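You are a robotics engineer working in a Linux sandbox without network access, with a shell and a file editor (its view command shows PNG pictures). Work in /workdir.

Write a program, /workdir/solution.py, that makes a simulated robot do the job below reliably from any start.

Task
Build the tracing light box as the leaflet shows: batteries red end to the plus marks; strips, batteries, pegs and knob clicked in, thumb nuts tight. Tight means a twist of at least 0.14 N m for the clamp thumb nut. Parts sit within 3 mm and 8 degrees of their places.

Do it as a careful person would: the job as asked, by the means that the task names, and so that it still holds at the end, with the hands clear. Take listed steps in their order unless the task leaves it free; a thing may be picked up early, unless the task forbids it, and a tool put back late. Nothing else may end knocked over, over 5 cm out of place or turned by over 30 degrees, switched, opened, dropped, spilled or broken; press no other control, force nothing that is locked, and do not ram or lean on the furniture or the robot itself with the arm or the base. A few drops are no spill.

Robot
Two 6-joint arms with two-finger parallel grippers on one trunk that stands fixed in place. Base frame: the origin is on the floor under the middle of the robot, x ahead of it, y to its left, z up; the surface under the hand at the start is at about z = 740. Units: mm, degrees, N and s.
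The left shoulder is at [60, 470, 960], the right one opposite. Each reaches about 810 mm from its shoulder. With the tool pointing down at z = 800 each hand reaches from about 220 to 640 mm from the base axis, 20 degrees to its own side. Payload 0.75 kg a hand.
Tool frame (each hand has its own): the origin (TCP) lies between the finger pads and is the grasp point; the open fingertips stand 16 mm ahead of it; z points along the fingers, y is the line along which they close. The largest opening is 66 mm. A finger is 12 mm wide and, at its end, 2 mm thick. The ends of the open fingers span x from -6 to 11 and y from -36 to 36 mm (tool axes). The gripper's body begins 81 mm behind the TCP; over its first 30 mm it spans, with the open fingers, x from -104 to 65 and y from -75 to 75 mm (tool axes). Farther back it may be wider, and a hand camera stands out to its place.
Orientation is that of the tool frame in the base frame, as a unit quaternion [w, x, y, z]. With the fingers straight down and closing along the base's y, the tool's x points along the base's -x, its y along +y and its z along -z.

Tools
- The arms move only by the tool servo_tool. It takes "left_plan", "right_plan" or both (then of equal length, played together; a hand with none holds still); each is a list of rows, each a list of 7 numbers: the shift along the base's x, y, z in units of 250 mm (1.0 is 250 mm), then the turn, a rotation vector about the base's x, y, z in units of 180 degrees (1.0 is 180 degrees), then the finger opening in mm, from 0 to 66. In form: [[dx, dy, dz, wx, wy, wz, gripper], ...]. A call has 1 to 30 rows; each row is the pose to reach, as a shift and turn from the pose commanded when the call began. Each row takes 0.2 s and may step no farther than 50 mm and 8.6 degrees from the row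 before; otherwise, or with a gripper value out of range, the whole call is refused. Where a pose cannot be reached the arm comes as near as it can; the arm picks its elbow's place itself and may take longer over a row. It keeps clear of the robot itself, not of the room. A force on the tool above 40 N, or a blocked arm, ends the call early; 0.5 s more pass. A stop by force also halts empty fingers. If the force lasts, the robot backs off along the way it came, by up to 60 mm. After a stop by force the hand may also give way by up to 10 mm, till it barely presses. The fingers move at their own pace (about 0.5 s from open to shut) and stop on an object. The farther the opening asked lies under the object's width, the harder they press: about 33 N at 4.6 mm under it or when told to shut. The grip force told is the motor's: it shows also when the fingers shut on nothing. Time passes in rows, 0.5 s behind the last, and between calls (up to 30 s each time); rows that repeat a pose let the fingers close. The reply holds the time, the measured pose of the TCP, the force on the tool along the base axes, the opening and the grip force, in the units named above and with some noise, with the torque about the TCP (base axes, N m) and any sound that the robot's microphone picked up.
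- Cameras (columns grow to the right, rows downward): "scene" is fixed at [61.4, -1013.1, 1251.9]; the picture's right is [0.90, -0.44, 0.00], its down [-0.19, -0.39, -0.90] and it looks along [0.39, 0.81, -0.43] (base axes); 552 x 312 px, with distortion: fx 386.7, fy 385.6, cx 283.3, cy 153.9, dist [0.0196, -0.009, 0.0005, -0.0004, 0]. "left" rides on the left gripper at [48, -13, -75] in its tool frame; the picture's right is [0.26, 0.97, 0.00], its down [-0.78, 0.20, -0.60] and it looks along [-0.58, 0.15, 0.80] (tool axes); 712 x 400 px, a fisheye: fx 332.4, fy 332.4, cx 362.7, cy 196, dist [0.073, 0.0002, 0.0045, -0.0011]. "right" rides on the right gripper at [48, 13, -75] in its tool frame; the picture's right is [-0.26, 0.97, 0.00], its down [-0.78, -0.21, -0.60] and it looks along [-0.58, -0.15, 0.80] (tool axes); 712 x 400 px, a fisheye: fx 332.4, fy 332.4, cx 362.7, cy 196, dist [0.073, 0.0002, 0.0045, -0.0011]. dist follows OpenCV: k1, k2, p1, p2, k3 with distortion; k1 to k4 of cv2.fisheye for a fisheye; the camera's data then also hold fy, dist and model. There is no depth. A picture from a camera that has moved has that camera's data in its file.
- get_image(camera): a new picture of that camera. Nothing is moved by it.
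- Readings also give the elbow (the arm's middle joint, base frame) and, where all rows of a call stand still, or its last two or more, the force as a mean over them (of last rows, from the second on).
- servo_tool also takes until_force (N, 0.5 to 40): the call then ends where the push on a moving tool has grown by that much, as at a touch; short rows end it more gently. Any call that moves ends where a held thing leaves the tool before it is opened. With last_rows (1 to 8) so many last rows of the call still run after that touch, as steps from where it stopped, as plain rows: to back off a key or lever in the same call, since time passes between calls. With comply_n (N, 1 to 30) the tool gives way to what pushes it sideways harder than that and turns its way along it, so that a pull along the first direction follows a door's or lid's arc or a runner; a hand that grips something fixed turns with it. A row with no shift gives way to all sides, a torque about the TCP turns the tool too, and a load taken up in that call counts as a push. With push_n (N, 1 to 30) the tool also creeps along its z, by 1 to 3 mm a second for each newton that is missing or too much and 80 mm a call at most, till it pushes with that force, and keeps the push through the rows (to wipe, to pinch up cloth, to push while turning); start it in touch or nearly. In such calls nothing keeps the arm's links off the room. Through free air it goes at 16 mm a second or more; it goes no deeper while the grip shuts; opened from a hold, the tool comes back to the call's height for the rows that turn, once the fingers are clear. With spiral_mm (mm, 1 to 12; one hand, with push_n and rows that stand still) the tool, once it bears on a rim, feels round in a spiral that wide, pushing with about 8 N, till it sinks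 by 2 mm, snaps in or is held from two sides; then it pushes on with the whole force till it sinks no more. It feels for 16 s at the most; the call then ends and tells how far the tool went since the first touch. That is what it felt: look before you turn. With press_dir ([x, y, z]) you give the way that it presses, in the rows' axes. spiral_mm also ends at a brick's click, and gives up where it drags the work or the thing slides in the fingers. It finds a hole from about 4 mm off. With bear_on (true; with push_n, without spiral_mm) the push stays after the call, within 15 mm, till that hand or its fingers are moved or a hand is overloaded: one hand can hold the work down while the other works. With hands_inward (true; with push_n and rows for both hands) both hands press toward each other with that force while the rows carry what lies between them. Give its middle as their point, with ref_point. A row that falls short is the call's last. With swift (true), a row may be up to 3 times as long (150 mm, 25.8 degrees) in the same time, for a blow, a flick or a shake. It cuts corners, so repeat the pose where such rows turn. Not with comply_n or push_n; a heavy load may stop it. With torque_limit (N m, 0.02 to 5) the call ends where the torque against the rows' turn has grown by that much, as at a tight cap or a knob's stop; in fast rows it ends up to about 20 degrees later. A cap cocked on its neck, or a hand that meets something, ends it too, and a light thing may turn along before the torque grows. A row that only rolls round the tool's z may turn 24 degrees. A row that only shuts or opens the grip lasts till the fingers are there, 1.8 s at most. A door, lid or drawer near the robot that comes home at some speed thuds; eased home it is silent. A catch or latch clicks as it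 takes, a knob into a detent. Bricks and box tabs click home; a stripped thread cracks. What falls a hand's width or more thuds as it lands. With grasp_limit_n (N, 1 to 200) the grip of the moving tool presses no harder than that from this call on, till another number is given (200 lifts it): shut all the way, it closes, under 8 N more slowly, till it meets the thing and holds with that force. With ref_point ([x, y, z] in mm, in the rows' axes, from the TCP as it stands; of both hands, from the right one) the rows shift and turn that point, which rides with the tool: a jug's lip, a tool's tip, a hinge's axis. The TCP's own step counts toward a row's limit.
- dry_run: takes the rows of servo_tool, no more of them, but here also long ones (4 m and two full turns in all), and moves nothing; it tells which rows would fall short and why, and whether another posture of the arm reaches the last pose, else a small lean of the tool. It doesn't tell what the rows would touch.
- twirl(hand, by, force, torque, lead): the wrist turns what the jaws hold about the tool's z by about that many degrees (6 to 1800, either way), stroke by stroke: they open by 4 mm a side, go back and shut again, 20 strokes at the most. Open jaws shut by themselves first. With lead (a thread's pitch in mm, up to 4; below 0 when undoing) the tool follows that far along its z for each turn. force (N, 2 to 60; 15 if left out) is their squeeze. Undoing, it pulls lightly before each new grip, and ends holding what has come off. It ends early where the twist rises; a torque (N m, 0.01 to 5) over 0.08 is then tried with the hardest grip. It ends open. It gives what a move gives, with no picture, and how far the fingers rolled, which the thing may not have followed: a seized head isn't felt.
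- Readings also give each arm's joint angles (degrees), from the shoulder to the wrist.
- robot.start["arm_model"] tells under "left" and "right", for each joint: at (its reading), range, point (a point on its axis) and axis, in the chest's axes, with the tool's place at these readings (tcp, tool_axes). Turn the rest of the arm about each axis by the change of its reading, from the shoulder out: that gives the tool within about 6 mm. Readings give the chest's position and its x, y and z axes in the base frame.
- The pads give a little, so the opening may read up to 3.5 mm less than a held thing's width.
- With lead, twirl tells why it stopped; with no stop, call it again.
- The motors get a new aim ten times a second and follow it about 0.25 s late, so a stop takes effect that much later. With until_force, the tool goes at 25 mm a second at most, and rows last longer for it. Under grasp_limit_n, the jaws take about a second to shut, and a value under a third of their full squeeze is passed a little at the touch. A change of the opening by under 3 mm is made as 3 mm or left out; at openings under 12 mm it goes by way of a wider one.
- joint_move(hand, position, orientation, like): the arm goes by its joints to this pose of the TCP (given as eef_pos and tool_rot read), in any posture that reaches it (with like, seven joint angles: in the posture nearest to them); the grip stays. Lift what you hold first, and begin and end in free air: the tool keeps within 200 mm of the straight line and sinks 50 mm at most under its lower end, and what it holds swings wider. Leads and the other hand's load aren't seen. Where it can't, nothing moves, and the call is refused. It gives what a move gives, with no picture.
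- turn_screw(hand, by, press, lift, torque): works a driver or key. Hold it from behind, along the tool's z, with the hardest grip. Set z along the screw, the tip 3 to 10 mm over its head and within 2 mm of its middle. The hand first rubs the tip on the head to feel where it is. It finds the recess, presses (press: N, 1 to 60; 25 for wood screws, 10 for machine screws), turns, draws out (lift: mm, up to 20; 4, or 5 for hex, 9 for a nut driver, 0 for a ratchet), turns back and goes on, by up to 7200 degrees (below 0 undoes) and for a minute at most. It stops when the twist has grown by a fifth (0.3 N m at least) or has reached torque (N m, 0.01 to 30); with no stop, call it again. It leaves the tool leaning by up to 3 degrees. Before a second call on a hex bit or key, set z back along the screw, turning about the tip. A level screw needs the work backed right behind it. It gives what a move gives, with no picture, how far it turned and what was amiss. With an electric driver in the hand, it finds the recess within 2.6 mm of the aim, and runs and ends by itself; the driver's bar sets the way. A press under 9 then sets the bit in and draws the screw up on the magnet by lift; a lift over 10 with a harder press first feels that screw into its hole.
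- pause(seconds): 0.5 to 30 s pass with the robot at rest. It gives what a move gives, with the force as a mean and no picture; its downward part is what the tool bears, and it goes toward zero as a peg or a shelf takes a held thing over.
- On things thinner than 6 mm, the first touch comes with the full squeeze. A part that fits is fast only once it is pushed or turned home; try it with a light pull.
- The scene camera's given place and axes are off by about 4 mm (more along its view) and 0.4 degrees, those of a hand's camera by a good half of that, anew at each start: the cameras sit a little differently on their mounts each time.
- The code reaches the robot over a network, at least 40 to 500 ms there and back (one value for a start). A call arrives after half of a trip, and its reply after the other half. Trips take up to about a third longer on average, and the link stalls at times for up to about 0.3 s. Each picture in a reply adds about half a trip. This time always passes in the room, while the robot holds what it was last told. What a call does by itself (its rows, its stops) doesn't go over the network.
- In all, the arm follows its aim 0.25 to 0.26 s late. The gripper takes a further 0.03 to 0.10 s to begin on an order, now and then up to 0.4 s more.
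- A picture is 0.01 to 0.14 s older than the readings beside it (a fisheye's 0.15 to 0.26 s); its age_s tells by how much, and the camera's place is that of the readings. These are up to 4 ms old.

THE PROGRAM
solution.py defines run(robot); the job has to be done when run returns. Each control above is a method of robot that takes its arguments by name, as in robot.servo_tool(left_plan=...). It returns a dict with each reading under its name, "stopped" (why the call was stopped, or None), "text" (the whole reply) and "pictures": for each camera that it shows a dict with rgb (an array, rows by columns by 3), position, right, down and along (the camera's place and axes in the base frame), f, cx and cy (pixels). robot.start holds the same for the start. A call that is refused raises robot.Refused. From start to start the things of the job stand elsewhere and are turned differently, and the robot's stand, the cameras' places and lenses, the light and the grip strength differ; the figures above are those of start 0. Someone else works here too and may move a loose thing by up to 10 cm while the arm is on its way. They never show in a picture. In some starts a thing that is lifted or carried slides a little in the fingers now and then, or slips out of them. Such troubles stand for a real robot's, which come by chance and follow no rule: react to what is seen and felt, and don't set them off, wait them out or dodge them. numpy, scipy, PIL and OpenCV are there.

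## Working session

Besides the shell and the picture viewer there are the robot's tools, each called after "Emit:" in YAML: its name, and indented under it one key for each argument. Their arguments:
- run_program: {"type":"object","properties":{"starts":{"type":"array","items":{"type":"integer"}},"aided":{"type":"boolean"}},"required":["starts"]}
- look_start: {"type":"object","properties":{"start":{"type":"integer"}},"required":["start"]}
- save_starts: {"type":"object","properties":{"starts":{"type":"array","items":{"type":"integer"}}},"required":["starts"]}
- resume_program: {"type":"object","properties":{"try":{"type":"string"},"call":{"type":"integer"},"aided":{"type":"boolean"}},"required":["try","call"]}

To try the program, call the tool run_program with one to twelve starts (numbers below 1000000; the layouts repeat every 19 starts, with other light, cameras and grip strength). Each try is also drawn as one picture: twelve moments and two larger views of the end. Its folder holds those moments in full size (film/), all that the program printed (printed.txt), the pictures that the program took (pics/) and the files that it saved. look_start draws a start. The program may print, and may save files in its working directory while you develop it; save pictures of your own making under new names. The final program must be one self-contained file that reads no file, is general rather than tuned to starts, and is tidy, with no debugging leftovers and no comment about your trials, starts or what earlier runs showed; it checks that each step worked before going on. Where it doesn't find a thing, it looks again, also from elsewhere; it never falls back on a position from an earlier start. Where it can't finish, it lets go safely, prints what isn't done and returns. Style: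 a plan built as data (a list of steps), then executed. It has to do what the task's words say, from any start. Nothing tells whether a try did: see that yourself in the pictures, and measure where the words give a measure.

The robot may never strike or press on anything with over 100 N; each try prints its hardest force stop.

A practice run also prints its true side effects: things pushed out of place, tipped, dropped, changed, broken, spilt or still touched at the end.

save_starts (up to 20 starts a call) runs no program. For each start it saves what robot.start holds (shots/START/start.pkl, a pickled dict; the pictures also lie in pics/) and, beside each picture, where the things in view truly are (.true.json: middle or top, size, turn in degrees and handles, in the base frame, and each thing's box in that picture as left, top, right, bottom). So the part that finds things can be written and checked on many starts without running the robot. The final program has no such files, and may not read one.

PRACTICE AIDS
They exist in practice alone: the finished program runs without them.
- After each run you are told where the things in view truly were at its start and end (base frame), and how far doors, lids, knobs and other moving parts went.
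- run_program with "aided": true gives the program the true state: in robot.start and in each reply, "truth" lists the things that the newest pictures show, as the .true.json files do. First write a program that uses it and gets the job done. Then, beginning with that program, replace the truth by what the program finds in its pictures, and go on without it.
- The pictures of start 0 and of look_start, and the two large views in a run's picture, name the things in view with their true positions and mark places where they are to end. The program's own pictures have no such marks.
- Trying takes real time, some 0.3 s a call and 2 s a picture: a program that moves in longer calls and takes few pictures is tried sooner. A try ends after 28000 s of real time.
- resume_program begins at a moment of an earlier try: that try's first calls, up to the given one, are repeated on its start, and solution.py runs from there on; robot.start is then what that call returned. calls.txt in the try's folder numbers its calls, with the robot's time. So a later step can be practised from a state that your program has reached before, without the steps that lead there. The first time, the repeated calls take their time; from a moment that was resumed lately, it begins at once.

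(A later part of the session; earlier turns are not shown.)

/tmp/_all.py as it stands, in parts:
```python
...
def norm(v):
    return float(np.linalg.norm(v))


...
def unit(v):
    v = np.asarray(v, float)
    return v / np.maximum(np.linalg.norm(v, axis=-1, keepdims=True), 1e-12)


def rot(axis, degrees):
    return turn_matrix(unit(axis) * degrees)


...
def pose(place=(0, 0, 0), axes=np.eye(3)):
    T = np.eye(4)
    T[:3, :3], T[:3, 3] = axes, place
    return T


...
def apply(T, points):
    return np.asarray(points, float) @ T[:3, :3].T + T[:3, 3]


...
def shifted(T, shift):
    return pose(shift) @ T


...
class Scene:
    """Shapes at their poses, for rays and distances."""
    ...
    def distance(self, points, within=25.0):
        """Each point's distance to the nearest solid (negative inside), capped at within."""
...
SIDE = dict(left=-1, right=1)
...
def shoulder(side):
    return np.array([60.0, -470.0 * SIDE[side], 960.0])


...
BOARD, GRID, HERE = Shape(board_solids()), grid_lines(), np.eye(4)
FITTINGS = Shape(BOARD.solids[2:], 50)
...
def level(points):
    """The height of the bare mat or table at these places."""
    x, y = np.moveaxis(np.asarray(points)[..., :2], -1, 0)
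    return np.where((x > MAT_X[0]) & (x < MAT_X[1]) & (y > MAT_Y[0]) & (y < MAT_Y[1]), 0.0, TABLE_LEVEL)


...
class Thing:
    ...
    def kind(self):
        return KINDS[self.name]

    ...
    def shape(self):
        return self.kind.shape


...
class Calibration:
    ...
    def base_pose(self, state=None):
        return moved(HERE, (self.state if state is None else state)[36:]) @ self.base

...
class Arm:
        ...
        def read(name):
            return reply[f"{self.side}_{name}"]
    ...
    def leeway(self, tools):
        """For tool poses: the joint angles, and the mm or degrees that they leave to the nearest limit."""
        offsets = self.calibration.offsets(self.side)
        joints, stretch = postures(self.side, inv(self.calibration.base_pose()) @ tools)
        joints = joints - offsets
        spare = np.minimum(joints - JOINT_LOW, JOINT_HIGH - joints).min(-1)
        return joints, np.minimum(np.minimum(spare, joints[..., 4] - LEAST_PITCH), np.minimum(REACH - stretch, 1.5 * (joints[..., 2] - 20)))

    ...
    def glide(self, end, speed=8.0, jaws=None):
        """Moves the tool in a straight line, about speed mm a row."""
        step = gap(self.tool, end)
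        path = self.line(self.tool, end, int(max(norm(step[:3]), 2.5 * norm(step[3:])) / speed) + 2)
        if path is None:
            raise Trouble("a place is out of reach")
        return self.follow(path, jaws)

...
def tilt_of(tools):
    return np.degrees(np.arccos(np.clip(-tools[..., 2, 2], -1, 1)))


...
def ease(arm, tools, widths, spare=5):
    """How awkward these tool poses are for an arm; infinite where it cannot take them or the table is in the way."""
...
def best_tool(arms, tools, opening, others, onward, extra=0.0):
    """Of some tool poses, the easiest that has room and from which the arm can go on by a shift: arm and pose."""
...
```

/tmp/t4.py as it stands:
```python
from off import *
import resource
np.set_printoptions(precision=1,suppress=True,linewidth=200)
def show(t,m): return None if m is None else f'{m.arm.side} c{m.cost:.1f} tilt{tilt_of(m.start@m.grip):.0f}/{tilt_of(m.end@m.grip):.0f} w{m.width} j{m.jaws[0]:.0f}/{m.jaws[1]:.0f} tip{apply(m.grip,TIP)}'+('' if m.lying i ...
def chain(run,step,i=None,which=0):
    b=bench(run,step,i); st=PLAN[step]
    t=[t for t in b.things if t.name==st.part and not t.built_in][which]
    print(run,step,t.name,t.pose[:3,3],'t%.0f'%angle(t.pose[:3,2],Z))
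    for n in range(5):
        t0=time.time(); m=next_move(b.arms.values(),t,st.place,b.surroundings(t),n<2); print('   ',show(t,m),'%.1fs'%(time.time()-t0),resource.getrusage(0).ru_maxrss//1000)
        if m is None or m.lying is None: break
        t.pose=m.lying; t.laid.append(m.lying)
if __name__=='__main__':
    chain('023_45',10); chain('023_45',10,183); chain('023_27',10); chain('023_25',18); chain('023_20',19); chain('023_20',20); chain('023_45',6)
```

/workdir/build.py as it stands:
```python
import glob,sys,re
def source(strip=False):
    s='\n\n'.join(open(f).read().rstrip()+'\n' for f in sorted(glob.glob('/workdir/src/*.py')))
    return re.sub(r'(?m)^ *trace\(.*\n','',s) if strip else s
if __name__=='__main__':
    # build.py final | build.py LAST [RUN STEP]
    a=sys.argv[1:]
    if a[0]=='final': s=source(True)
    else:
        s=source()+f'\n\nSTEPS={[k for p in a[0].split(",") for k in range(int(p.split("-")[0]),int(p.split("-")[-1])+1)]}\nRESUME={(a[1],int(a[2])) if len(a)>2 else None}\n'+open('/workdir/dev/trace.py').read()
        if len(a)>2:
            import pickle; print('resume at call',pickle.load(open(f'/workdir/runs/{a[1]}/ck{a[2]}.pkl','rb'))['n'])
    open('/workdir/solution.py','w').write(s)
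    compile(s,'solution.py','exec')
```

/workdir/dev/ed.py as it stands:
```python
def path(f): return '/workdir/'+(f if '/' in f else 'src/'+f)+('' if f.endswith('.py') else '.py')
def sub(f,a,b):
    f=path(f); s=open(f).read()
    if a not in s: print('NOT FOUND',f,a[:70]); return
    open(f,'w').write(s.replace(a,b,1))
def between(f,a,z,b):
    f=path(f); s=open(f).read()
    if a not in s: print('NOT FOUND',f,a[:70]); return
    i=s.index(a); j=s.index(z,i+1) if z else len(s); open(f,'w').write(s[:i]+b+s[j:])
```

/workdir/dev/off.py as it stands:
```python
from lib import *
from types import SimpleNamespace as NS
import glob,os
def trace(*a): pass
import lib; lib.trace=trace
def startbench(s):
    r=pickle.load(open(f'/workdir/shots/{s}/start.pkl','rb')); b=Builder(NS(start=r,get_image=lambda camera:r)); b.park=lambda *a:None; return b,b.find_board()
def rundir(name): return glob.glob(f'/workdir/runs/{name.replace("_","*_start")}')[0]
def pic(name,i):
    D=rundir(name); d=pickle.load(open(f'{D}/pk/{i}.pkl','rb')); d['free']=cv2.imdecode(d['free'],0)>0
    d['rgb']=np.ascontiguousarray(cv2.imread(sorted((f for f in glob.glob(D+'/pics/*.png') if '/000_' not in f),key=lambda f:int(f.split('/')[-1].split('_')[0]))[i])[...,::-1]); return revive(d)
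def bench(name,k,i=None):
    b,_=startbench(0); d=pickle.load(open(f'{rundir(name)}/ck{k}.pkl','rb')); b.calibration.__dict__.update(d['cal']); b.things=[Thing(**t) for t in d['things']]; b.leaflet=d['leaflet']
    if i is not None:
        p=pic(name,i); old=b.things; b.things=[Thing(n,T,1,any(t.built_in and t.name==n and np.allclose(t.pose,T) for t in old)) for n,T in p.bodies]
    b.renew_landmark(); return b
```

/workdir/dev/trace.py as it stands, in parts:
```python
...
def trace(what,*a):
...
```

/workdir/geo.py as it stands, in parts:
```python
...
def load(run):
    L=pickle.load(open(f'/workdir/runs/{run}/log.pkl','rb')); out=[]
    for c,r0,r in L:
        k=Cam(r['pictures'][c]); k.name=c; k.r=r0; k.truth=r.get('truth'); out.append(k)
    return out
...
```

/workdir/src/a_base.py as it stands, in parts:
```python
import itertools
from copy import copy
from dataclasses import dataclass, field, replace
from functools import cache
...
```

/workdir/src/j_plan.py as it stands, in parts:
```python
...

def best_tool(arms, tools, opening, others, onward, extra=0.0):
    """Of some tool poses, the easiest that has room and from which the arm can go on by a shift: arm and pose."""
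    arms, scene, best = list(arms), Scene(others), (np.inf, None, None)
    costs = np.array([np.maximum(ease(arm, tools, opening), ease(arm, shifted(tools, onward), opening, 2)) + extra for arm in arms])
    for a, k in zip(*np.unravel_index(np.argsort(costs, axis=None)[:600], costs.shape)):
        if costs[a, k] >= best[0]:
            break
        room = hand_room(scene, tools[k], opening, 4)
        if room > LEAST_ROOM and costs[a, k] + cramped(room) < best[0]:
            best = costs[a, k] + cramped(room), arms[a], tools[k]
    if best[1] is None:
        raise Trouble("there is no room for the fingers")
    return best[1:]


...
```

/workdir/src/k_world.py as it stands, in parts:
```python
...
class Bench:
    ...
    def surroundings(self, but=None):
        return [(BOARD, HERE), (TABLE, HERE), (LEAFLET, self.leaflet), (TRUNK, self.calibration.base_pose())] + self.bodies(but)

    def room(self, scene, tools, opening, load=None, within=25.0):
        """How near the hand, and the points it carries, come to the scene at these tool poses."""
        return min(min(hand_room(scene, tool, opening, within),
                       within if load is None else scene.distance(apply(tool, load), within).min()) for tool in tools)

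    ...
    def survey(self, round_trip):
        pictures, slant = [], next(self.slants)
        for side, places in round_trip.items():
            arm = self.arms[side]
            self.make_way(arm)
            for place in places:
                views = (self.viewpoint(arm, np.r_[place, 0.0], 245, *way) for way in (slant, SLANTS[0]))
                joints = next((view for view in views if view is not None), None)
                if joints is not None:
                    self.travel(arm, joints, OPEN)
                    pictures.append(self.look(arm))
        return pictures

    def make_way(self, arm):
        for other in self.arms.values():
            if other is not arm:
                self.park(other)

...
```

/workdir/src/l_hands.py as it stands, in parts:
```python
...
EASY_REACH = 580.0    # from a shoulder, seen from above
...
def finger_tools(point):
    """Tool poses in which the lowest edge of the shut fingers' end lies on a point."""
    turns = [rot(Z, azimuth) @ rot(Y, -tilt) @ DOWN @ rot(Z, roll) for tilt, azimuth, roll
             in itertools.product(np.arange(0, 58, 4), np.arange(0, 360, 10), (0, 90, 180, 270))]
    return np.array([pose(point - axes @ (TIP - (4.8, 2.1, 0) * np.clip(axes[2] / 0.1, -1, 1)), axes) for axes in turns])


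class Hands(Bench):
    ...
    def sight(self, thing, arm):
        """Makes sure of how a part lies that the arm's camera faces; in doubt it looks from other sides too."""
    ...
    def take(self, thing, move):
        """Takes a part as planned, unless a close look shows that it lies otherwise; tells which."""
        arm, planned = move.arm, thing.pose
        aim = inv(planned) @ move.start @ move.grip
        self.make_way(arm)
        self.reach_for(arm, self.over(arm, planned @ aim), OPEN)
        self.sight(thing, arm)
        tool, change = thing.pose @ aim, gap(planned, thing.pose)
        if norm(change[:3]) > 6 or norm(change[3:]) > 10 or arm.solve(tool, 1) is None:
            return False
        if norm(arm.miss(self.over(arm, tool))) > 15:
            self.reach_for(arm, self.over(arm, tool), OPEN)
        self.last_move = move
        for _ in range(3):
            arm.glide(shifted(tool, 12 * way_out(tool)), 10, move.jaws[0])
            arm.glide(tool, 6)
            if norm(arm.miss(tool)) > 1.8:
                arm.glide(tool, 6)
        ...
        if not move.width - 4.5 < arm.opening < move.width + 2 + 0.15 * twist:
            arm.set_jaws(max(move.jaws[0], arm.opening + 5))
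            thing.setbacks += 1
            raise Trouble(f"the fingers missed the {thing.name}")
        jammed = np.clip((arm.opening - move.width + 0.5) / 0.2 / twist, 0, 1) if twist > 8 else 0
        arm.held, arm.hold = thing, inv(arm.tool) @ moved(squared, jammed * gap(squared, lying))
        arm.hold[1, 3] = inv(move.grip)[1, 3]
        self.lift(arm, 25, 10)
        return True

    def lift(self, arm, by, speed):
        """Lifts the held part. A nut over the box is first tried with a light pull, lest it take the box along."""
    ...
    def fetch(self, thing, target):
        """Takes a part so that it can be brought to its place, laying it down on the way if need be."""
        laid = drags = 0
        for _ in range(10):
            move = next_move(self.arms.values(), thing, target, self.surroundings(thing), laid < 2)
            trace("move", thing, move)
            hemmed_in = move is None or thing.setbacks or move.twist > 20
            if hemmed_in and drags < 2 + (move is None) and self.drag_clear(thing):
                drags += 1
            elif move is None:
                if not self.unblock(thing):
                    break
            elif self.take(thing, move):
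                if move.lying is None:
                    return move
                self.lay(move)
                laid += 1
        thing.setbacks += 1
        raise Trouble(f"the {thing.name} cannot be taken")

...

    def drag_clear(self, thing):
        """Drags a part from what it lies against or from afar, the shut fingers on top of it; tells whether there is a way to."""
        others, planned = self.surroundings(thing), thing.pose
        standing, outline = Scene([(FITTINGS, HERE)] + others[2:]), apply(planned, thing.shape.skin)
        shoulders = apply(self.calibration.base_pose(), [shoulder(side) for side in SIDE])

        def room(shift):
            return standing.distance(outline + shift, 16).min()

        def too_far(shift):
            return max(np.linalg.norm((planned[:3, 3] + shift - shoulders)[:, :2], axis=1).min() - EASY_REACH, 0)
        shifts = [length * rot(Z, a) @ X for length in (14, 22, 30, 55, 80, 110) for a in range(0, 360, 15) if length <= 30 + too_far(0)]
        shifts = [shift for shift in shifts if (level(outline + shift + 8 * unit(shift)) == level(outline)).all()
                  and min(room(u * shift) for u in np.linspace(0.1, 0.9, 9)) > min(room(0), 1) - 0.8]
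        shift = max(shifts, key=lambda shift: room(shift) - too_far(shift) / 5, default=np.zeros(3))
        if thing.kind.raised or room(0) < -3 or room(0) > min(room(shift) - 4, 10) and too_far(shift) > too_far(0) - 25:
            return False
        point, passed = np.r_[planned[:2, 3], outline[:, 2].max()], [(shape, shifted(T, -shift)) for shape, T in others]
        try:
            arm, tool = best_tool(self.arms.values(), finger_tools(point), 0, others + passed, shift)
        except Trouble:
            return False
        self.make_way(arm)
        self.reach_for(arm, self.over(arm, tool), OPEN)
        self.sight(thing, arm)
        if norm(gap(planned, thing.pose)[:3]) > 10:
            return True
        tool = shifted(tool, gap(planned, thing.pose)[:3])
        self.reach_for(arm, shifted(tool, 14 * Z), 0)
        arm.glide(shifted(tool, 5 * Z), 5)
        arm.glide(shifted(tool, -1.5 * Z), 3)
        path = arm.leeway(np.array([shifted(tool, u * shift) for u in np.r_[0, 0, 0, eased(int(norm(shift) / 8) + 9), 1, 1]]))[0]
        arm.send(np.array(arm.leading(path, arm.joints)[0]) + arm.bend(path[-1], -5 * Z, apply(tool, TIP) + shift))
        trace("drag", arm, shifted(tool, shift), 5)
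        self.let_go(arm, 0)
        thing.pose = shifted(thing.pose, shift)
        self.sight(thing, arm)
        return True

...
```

```bash
cd /workdir && ./lg 031_71 10 10
```

```text
726#285 ===== 10 click in LED strip 5
726#285 move strip [288.7 -248. -1.6] t3 w1.17 None
738#288 NOREG p0 0.00 n0
738#288 refit strip [290. -246.5 -1.8] t2 w1.43 p0 m0.00
753#292 drag 5 [-4.6 -2.9 -10.5] F-7 0.0
763#298 NOREG p1 0.75 n51
763#298 refit strip [183.7 -274.9 -1.8] t2 w-0.49 AMB p1 m0.75
763#298 relocate strip [183.7 -274.9 -1.8] t2 w-0.49 AMB p1 m0.75 False
771#300 refit strip [183.7 -274.9 -1.8] t2 w-0.51 AMB p2 m0.59
771#300 relocate strip [183.7 -274.9 -1.8] t2 w-0.51 AMB p2 m0.59 False
782#303 refit strip [183.7 -274.9 -1.8] t2 w-0.51 AMB p3 m0.75
782#303 relocate strip [290.2 -246.4 -2.1] t3 w-0.51 AMB p3 m0.75 True
782#303 refit strip [290.2 -246.3 -2.3] t1 w1.40 p3 m0.75
782#303 move strip [290.2 -246.3 -2.3] t1 w1.40 None
792#305 NOREG p4 0.00 n0
792#305 refit strip [289.6 -246.8 -1.5] t3 w1.32 p4 m0.00
806#309 drag 5 [-4.5 -2.6 -10.3] F-7 0.0
816#315 refit strip [183.3 -275.3 -1.5] t3 w-0.32 AMB p5 m0.54
816#315 relocate strip [183.3 -275.3 -1.5] t3 w-0.32 AMB p5 m0.54 False
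823#317 refit strip [183.3 -275.3 -1.5] t3 w-0.32 AMB p6 m0.58
823#317 relocate strip [183.3 -275.3 -1.5] t3 w-0.32 AMB p6 m0.58 False
833#320 refit strip [183.3 -275.3 -1.5] t3 w-0.29 AMB p7 m0.74
833#320 relocate strip [291.1 -246.1 -2.8] t4 w-0.29 AMB p7 m0.74 True
833#320 refit strip [291. -246.2 -3. ] t2 w1.38 p7 m0.74
833#320 move strip [291. -246.2 -3. ] t2 w1.38 None
844#322 NOREG p8 0.00 n0
844#322 refit strip [289.7 -246.7 -1.4] t3 w1.33 p8 m0.00
858#326 drag 5 [-4.4 -2. -10. ] F-7 0.0
868#332 refit strip [183.5 -275.2 -1.4] t3 w-0.48 AMB p9 m0.51
868#332 relocate strip [183.5 -275.2 -1.4] t3 w-0.48 AMB p9 m0.51 False
875#334 refit strip [183.5 -275.2 -1.4] t3 w-0.51 AMB p10 m0.57
875#334 relocate strip [183.5 -275.2 -1.4] t3 w-0.51 AMB p10 m0.57 False
885#337 refit strip [183.5 -275.2 -1.4] t3 w-0.51 AMB p11 m0.74
885#337 relocate strip [290.8 -246.1 -2.6] t4 w-0.51 AMB p11 m0.74 True
885#337 refit strip [290.7 -246.1 -2.8] t2 w1.38 p11 m0.74
885#337 move strip [290.7 -246.1 -2.8] t2 w1.38 None
885#337 TROUBLE the strip cannot be taken
893#339 NOREG p12 0.00 n0
893#339 refit strip [290.1 -246.5 -2. ] t2 w1.34 p12 m0.00
893#339 move strip [290.1 -246.5 -2. ] t2 w1.34 None
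900#341 NOREG p13 0.00 n0
900#341 refit strip [288.4 -246.9 -1.7] t2 w1.32 p13 m0.00
914#345 drag 5 [-1. -3.3 -4. ] F-4 0.0
924#351 refit strip [182.1 -275.3 -1.7] t2 w-0.49 AMB p14 m0.58
924#351 relocate strip [182.1 -275.3 -1.7] t2 w-0.49 AMB p14 m0.58 False
932#353 refit strip [182.1 -275.3 -1.7] t2 w-0.51 AMB p15 m0.58
932#353 relocate strip [182.1 -275.3 -1.7] t2 w-0.51 AMB p15 m0.58 False
942#356 refit strip [182.1 -275.3 -1.7] t2 w-0.51 AMB p16 m0.76
942#356 relocate strip [291. -245.9 -3. ] t4 w-0.51 AMB p16 m0.76 True
942#356 refit strip [290.9 -245.9 -3.1] t2 w1.40 p16 m0.76
942#356 move strip [290.9 -245.9 -3.1] t2 w1.40 None
952#358 NOREG p17 0.00 n0
952#358 refit strip [290.9 -245.9 -3.1] t2 w-0.51 AMB p17 m0.00
952#358 relocate strip [235.9 -250.1 -2.3] t1 w-0.51 AMB p17 m0.00 True
952#358 refit strip [236. -250.1 -2.3] t0 w0.94 AMB p17 m0.00
958#360 refit strip [235.3 -252.2 -2.1] t1 w1.38 p18 m0.56
958#360 move strip [235.3 -252.2 -2.1] t1 w1.38 right c16.9 tilt35/35 w12 j37/25 tip[-0.6 0. -0.8] LAY[64. -249.] t0 lean0 on3
963#362 refit strip [234.5 -251. -1.9] t1 w1.36 p19 m0.59
968#364 miss [-0.5 -0. -1.4]
976#368 held 0.49 [-0.7 0.3 1.5 0.1 1.1 -0.1] p20 m0.64 o 10.8
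988#374 refit strip [63.8 -246.9 6.8] t0 w1.59 p21 m0.64
988#374 move strip [63.8 -246.9 6.8] t0 w1.59 right c2.4 tilt15/15 w12 j25/25 tip[0.6 0. -2.4]
992#376 refit strip [63.6 -247.6 7.5] t1 w1.52 p22 m0.65
998#378 miss [0.3 0.8 -0.8]
1008#382 held 0.34 [0.1 -0.2 0.2 -0.1 -0.5 -0.4] p23 m0.65 o 10.8
1013#384 feel 0 [-0.6 -1. 7.9] F1 10.8
1019#385 feel 2 [-0.1 -0.7 5.4] F-2 10.8
1026#386 feel 2 [-0.3 -0.8 2.3] F-2 10.8
1026#387 held 0.43 [-0.2 -0.2 0.4 -0.2 -0.5 0.1] p24 m0.61 o 10.8
1030#388 push 8 [-0.1 -0.3 1.1] F7 10.8
1034#389 > heard: snap
1034#389 push 13 [0.3 -0.4 0.2] F9 10.8
1044#395 inspect [0.2 1.1 0.7] w1.36 f0.53 p25 m0.70
```

```bash
cd /workdir && cat > /tmp/e.py <<'E'
from ed import *
between('l_hands','        if thing.kind.raised or room(0) < -3','        try:','''        from_afar = too_far(shift) < too_far(0) - 25
        if thing.kind.raised or room(0) < -3 or room(0) > min(room(shift) - 4, 10) and not from_afar:
            return False
        point, passed = np.r_[planned[:2, 3], outline[:, 2].max()], [(shape, shifted(T, -shift)) for shape, T in others]
        if from_afar:
            behind = planned[:3, 3] - np.arange(60)[:, None] * unit(shift)
            point[:2] = behind[np.argmax(Scene([(thing.shape, planned)]).distance(behind) > 7), :2]
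            point[2] -= 3
''')
sub('l_hands','"""Drags a part from what it lies against or from afar, the shut fingers on top of it; tells whether there is a way to."""',
'''"""Drags a part off what it lies against, the shut fingers on top of it, or from afar, the fingers behind it.
        Tells whether there is a way to."""''')
sub('l_hands','''        arm.glide(shifted(tool, -1.5 * Z), 3)
        path = arm''','''        arm.glide(shifted(tool, -1.5 * Z), 3)
        trace("drag", arm, tool, 0)
        path = arm''')
E
./py /tmp/e.py;  python build.py 10-10 030_start71 10
```

```text
resume at call 285
```

Emit:
resume_program:
  try: "030_start71"
  call: 285

```text
start 71: the program ran to its end; ended at 900 s after 73 calls; force stops 0; side effects: none; picture: runs/032_start71/film.png
truly, at the start (base frame, mm): diffuser panel middle [565.0, 265.0, 765.0], turned -90.0 degrees; peg bar middle [435.0, 265.0, 761.0], turned -90.0 degrees; scale bar middle [375.0, 265.0, 761.0], turned -90.0 degrees; battery middle [497.0, -465.0, 747.0], turned -124.0 degrees; battery middle [420.0, -292.0, 756.0], turned 180.0 degrees; battery middle [355.0, -141.0, 756.0], turned -165.0 degrees; battery middle [708.0, -387.0, 747.0], turned -95.0 degrees; led strip middle [739.0, -244.0, 746.0], turned 7.0 degrees; led strip middle [552.0, -185.0, 755.0], turned 134.0 degrees; led strip middle [591.0, -424.0, 746.0], turned 108.0 degrees; led strip middle [597.0, -262.0, 755.0], turned -107.0 degrees; led strip middle [430.0, -211.0, 755.0], turned 158.0 degrees; clamp thumb nut middle [451.0, 148.0, 755.0], turned -93.0 degrees; clamp thumb nut middle [446.0, 52.0, 755.0], turned -173.0 degrees; clamp thumb nut middle [437.0, 12.0, 755.0], turned -116.0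 degrees; clamp thumb nut middle [427.0, -45.0, 755.0], turned -90.0 degrees
truly, at the end (base frame, mm): diffuser panel middle [492.0, 243.0, 765.0], turned -94.0 degrees; battery middle [520.0, -119.0, 770.0], turned -94.0 degrees; battery middle [460.0, -115.0, 770.0], turned -94.0 degrees; battery middle [490.0, -117.0, 771.0], turned -94.0 degrees; battery middle [430.0, -113.0, 770.0], turned -94.0 degrees; led strip middle [739.0, -244.0, 746.0], turned 7.0 degrees; led strip middle [468.0, 78.0, 766.0], turned -94.0 degrees; led strip middle [462.0, -9.0, 766.0], turned 86.0 degrees; led strip middle [464.0, 20.0, 766.0], turned 87.0 degrees; led strip middle [466.0, 49.0, 766.0], turned -94.0 degrees; clamp thumb nut middle [357.0, 39.0, 755.0], turned -176.0 degrees; clamp thumb nut middle [345.0, 0.0, 755.0], turned -120.0 degrees; clamp thumb nut middle [332.0, -57.0, 755.0], turned -94.0 degrees; round peg middle [251.0, -252.0, 755.0], turned -12.0 degrees; dimmer knob middle [385.0, -199.0, 757.0], turned -15.0 degrees; light box case middle [461.0, -22.0, 773.0], turned -94.0 degrees
FAILED 10 click in LED strip 5 the strip cannot be taken
```

```bash
cd /workdir && ./lg 032_71 10 10
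```

```text
726#285 ===== 10 click in LED strip 5
726#285 move strip [288.7 -248. -1.6] t3 w1.17 None
726#285 TROUBLE the strip cannot be taken
738#288 NOREG p0 0.00 n0
738#288 refit strip [290.4 -246.3 -2.1] t2 w1.44 p0 m0.00
738#288 move strip [290.4 -246.3 -2.1] t2 w1.44 None
738#288 TROUBLE the strip cannot be taken
742#290 NOREG p1 0.00 n0
742#290 refit strip [290.6 -246.3 -2.1] t2 w1.40 p1 m0.00
742#290 move strip [290.6 -246.3 -2.1] t2 w1.40 None
742#290 TROUBLE the strip cannot be taken
745#292 NOREG p2 0.00 n0
745#292 refit strip [289. -246.8 -1.9] t2 w1.42 p2 m0.00
756#295 NOREG p3 0.00 n0
808#318 NOREG p14 0.00 n0
815#322 stock missing [] weak []
815#322 move strip [289.2 -247.1 -1.9] t5 w1.20 None
815#322 TROUBLE the strip cannot be taken
823#324 NOREG p17 0.00 n0
823#324 refit strip [289.8 -246.7 -2.2] t2 w1.40 p17 m0.00
823#324 move strip [289.8 -246.7 -2.2] t2 w1.40 None
823#324 TROUBLE the strip cannot be taken
827#326 NOREG p18 0.00 n0
827#326 refit strip [289.7 -246.5 -2.4] t2 w1.40 p18 m0.00
827#326 move strip [289.7 -246.5 -2.4] t2 w1.40 None
827#326 TROUBLE the strip cannot be taken
830#328 NOREG p19 0.00 n0
830#328 refit strip [289.8 -246.4 -2.3] t2 w1.40 p19 m0.00
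840#331 NOREG p20 0.00 n0
892#354 NOREG p31 0.00 n0
899#358 stock missing [] weak []
899#358 move strip [289.3 -247.3 -1.7] t6 w1.17 None
899#358 TROUBLE the strip cannot be taken
```

```bash
cd /workdir && cat > /tmp/e.py <<'E'
from ed import *
between('l_hands','    def drag_clear(self, thing):','        self.make_way(arm)','''    def plan_drag(self, thing):
        """How to drag a part off what it lies against, the shut fingers on top of it, or from afar, the fingers behind it:
        the arm, the tool's pose and the shift, or None."""
        others, middle = self.surroundings(thing), thing.pose[:3, 3]
        standing, outline = Scene([(FITTINGS, HERE)] + others[2:]), apply(thing.pose, thing.shape.skin)
        shoulders = apply(self.calibration.base_pose(), [shoulder(side) for side in SIDE])

        def room(shift):
            return standing.distance(outline + shift, 16).min()

        def too_far(shift):
            return max(np.linalg.norm((middle + shift - shoulders)[:, :2], axis=1).min() - EASY_REACH, 0)
        if thing.kind.raised or room(0) < -3:
            return None
        shifts = [length * rot(Z, a) @ X for length in (14, 22, 30, 60) for a in range(0, 360, 15) if length <= 30 + too_far(0)]
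        shifts = [shift for shift in shifts if (level(outline + shift + 8 * unit(shift)) == level(outline)).all()
                  and min(room(u * shift) for u in np.linspace(0.1, 0.9, 6)) > min(room(0), 1) - 0.8]
        for shift in sorted(shifts, key=lambda shift: too_far(shift) / 5 - room(shift))[:12]:
            point = np.r_[middle[:2], outline[:, 2].max()]
            if too_far(shift) < too_far(0) - 25:
                behind = middle - np.arange(60)[:, None] * unit(shift)
                point = np.r_[behind[np.argmax(Scene([(thing.shape, thing.pose)]).distance(behind) > 7), :2], point[2] - 3]
            elif room(0) > min(room(shift) - 4, 10):
                continue
            with suppress(Trouble):
                passed = [(shape, shifted(T, -shift)) for shape, T in others]
                return *best_tool(self.arms.values(), finger_tools(point), 0, others + passed, shift), shift
        return None

    def drag(self, thing, arm, tool, shift):
        """Drags a part as planned, unless a close look shows that it lies elsewhere."""
        planned = thing.pose
''')
sub('l_hands','''> 10:
            return True
        tool = shifted(tool, gap''','''> 10:
            return
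        tool = shifted(tool, gap''')
sub('l_hands','''        self.sight(thing, arm)
        return True

    def unblock''','''        self.sight(thing, arm)

    def unblock''')
sub('l_hands','''            if hemmed_in and drags < 2 + (move is None) and self.drag_clear(thing):
''','''            if hemmed_in and drags < (2 if move else 4) and (drag := self.plan_drag(thing)):
                self.drag(thing, *drag)
''')
sub('a_base','import itertools\n','import itertools\nfrom contextlib import suppress\n')
E
./py /tmp/e.py; cat > /tmp/t26.py <<'E'
exec(open('/tmp/t4.py').read().split('if __name__')[0])
b=bench('030_71',10); t=[t for t in b.things if t.name=='strip' and not t.built_in][0]
for dx in (0,20,35,50,-50,-100):
    T=t.pose; t.pose=shifted(T,dx*X); t0=time.time(); d=b.plan_drag(t); t.pose=T
    print(dx,d and (d[0].side,tilt_of(d[1]),d[1][:3,:3].T,d[2],d[0].leeway(d[1]),d[0].leeway(shifted(d[1],d[2]))),time.time()-t0)
E
./py /tmp/t26.py; python build.py 10-10 030_start71 10
```

```text
0 ('right', np.float64(56.0), array([[-0.5,  0.9, -0. ],
       [ 0.5,  0.3,  0.8],
       [ 0.7,  0.4, -0.6]]), array([-52.,  30.,   0.]), (array([14.4, 65. , 57.3, 77.6, 11.1,  4.5]), np.float64(5.027350987572021)), (array([ 19.3,  57.9,  73. , 136.8,   9.9, -52.5]), np.float64(3.9140183754180526))) 0.8111345767974854
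20 None 1.3033027648925781
35 None 1.2760813236236572
50 None 1.2945060729980469
-50 ('right', np.float64(36.0), array([[ 0.2, -1. ,  0. ],
       [-0.8, -0.1, -0.6],
       [ 0.6,  0.1, -0.8]]), array([-52., -30.,   0.]), (array([ 24. ,  60.6,  54.8, -20.9,  31.5, -58.8]), np.float64(9.385688612287375)), (array([ 23.6,  49.1,  78.9, -32. ,  20. , -46.8]), np.float64(13.95717569621738))) 0.1876204013824463
-100 ('right', np.float64(27.999999999999996), array([[-0.8, -0.4, -0.5],
       [-0.5,  0.9,  0. ],
       [ 0.4,  0.2, -0.9]]), array([-58. ,  15.5,   0. ]), (array([ 20.5,  53.8,  64.9,   4.2,  33.8, -10. ]), np.float64(16.23724038769248)), (array([24.8, 45.7, 81.5,  1.1, 25. , -3.7]), np.float64(19.035044145967156))) 0.18265390396118164
resume at call 285
```

Emit:
resume_program:
  try: "030_start71"
  call: 285

```text
start 71: the program ran to its end; ended at 876 s after 60 calls; force stops 0; side effects: none; picture: runs/033_start71/film.png
truly, at the start (base frame, mm): diffuser panel middle [565.0, 265.0, 765.0], turned -90.0 degrees; peg bar middle [435.0, 265.0, 761.0], turned -90.0 degrees; scale bar middle [375.0, 265.0, 761.0], turned -90.0 degrees; battery middle [497.0, -465.0, 747.0], turned -124.0 degrees; battery middle [420.0, -292.0, 756.0], turned 180.0 degrees; battery middle [355.0, -141.0, 756.0], turned -165.0 degrees; battery middle [708.0, -387.0, 747.0], turned -95.0 degrees; led strip middle [739.0, -244.0, 746.0], turned 7.0 degrees; led strip middle [552.0, -185.0, 755.0], turned 134.0 degrees; led strip middle [591.0, -424.0, 746.0], turned 108.0 degrees; led strip middle [597.0, -262.0, 755.0], turned -107.0 degrees; led strip middle [430.0, -211.0, 755.0], turned 158.0 degrees; clamp thumb nut middle [451.0, 148.0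, 755.0], turned -93.0 degrees; clamp thumb nut middle [446.0, 52.0, 755.0], turned -173.0 degrees; clamp thumb nut middle [437.0, 12.0, 755.0], turned -116.0 degrees; clamp thumb nut middle [427.0, -45.0, 755.0], turned -90.0 degrees
truly, at the end (base frame, mm): diffuser panel middle [492.0, 243.0, 765.0], turned -94.0 degrees; peg bar middle [362.0, 253.0, 761.0], turned -94.0 degrees; battery middle [520.0, -118.0, 770.0], turned -94.0 degrees; battery middle [460.0, -114.0, 770.0], turned -95.0 degrees; battery middle [490.0, -116.0, 771.0], turned -94.0 degrees; battery middle [430.0, -112.0, 770.0], turned -94.0 degrees; led strip middle [461.0, -37.0, 766.0], turned -94.0 degrees; led strip middle [468.0, 79.0, 766.0], turned -94.0 degrees; led strip middle [463.0, -8.0, 766.0], turned 86.0 degrees; led strip middle [464.0, 21.0, 766.0], turned 87.0 degrees; led strip middle [466.0, 50.0, 766.0], turned -94.0 degrees; clamp thumb nut middle [369.0, 135.0, 755.0], turned -97.0 degrees; clamp thumb nut middle [357.0, 39.0, 755.0], turned -176.0 degrees; clamp thumb nut middle [345.0, 0.0, 755.0], turned -120.0 degrees; clamp thumb nut middle [332.0, -57.0, 755.0], turned -94.0 degrees; flat peg middle [302.0, 128.0, 753.0], turned -77.0 degrees
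done
```

```bash
cd /workdir && ./lg 033_71 10 10
```

```text
726#285 ===== 10 click in LED strip 5
726#285 move strip [288.7 -248. -1.6] t3 w1.17 None
739#288 NOREG p0 0.00 n0
739#288 refit strip [289.7 -246.5 -2. ] t2 w1.41 p0 m0.00
748#291 drag 0 [0.1 -0.5 -0.7] F3 0.0
753#292 drag 5 [4.2 -10.2 -0.6] F-4 0.0
763#298 NOREG p1 0.00 n0
763#298 refit strip [244. -225.3 -1.7] t1 w1.45 p1 m0.00
763#298 move strip [244. -225.3 -1.7] t1 w1.45 None
770#300 NOREG p2 0.00 n0
770#300 refit strip [244.8 -224.9 -2. ] t0 w1.42 p2 m0.00
778#303 drag 0 [0.5 -0.1 0.3] F1 0.0
783#304 drag 5 [-2. 0.6 -1.2] F-2 0.0
793#310 refit strip [192.8 -250.2 -1.6] t2 w1.32 p3 m0.51
793#310 move strip [192.8 -250.2 -1.6] t2 w1.32 right c12.6 tilt30/30 w12 j29/25 tip[-18.8 0. -2.2] LAY[64. -249.] t0 lean0 on3
804#313 refit strip [192.3 -249.7 -2.7] t1 w1.46 p4 m0.64
810#315 miss [-0. 0.3 -0.7]
818#319 held 0.47 [-0.8 0.3 -0.2 0.1 1.6 0.5] p5 m0.66 o 10.8
829#325 refit strip [66.5 -246.8 6.5] t0 w1.57 p6 m0.66
829#325 move strip [66.5 -246.8 6.5] t0 w1.57 right c2.4 tilt15/15 w12 j25/25 tip[0.6 0. -2.4]
833#327 refit strip [66.2 -247.8 7.5] t1 w1.52 p7 m0.64
839#329 miss [0.1 0.8 -0.6]
849#333 held 0.38 [-0.8 -0.2 0.5 -0.1 -0.8 -0.4] p8 m0.65 o 10.8
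854#335 feel 0 [-0.3 -0.5 5.1] F0 10.8
856#336 feel 0 [0.3 0.7 2. ] F1 10.8
856#337 held 0.42 [-0.4 -0.3 0.6 -0.1 -0.8 0.1] p9 m0.60 o 10.8
861#338 push 8 [0.3 -0.6 1. ] F6 10.8
865#339 > heard: snap
865#339 push 13 [0.3 -0.5 -0.2] F12 10.8
875#345 inspect [0.1 1.3 1.3] w1.27 f0.45 p10 m0.66
```

```bash
cd /workdir && cat > /tmp/e.py <<'E'
from ed import *
sub('j_plan','def best_tool(arms, tools, opening, others, onward, extra=0.0):','def best_tool(arms, tools, opening, others, onward, extra=0.0, spare=5):')
sub('j_plan','np.maximum(ease(arm, tools, opening), ease(arm, shifted(tools, onward), opening, 2)) + extra for arm in arms])',
 'np.maximum(ease(arm, tools, opening, spare), ease(arm, shifted(tools, onward), opening, 2)) + extra for arm in arms])')
sub('l_hands','0, others + passed, shift), shift','0, others + passed, shift, spare=1.5), shift')
E
./py /tmp/e.py; ./py /tmp/t26.py | grep -v '^  '; python - <<'E'
import json,glob
for s in (15,53):
    for f in sorted(glob.glob(f'/workdir/shots/{s}/pics/*scene.true.json')):
        d=json.load(open(f)); d=d if isinstance(d,list) else d.get('things',d)
        print(s,[(t['name'][:6],t.get('middle')) for t in d][:8])
E
```

```text
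0 ('right', np.float64(44.0), array([[-0.5,  0.9, -0. ],
20 None 1.222275733947754
35 None 1.2412376403808594
50 None 1.1784255504608154
-50 ('right', np.float64(36.0), array([[ 0.2, -1. ,  0. ],
-100 ('right', np.float64(27.999999999999996), array([[-0.8, -0.4, -0.5],
15 [('diffus', None), ('peg ba', None), ('scale ', None), ('batter', None), ('batter', None), ('batter', None), ('batter', None), ('led st', None)]
53 [('diffus', None), ('peg ba', None), ('scale ', None), ('batter', None), ('batter', None), ('batter', None), ('batter', None), ('led st', None)]
```

```bash
cd /workdir && python - <<'E'
import json,glob
for s in (15,53):
    for f in sorted(glob.glob(f'/workdir/shots/{s}/pics/*scene.true.json')):
        d=json.load(open(f)); d=d if isinstance(d,list) else d.get('things',d)
        print(s,[{k:v for k,v in t.items() if k not in('box','handles')} for t in d][3:5])
E
python build.py 0-23
```

```text
15 [{'name': 'battery', 'centre': [448.0, -258.0, 756.0], 'size': [50.0, 14.0, 14.0], 'yaw': 69.0, 'tilt': 0, 'foot_top_z': [749.0, 763.0]}, {'name': 'battery', 'centre': [596.0, -373.0, 747.0], 'size': [50.0, 14.0, 14.0], 'yaw': 91.0, 'tilt': 0, 'foot_top_z': [740.0, 754.0]}]
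53 [{'name': 'battery', 'centre': [448.0, -258.0, 756.0], 'size': [50.0, 14.0, 14.0], 'yaw': 69.0, 'tilt': 0, 'foot_top_z': [749.0, 763.0]}, {'name': 'battery', 'centre': [596.0, -373.0, 747.0], 'size': [50.0, 14.0, 14.0], 'yaw': 91.0, 'tilt': 0, 'foot_top_z': [740.0, 754.0]}]
```

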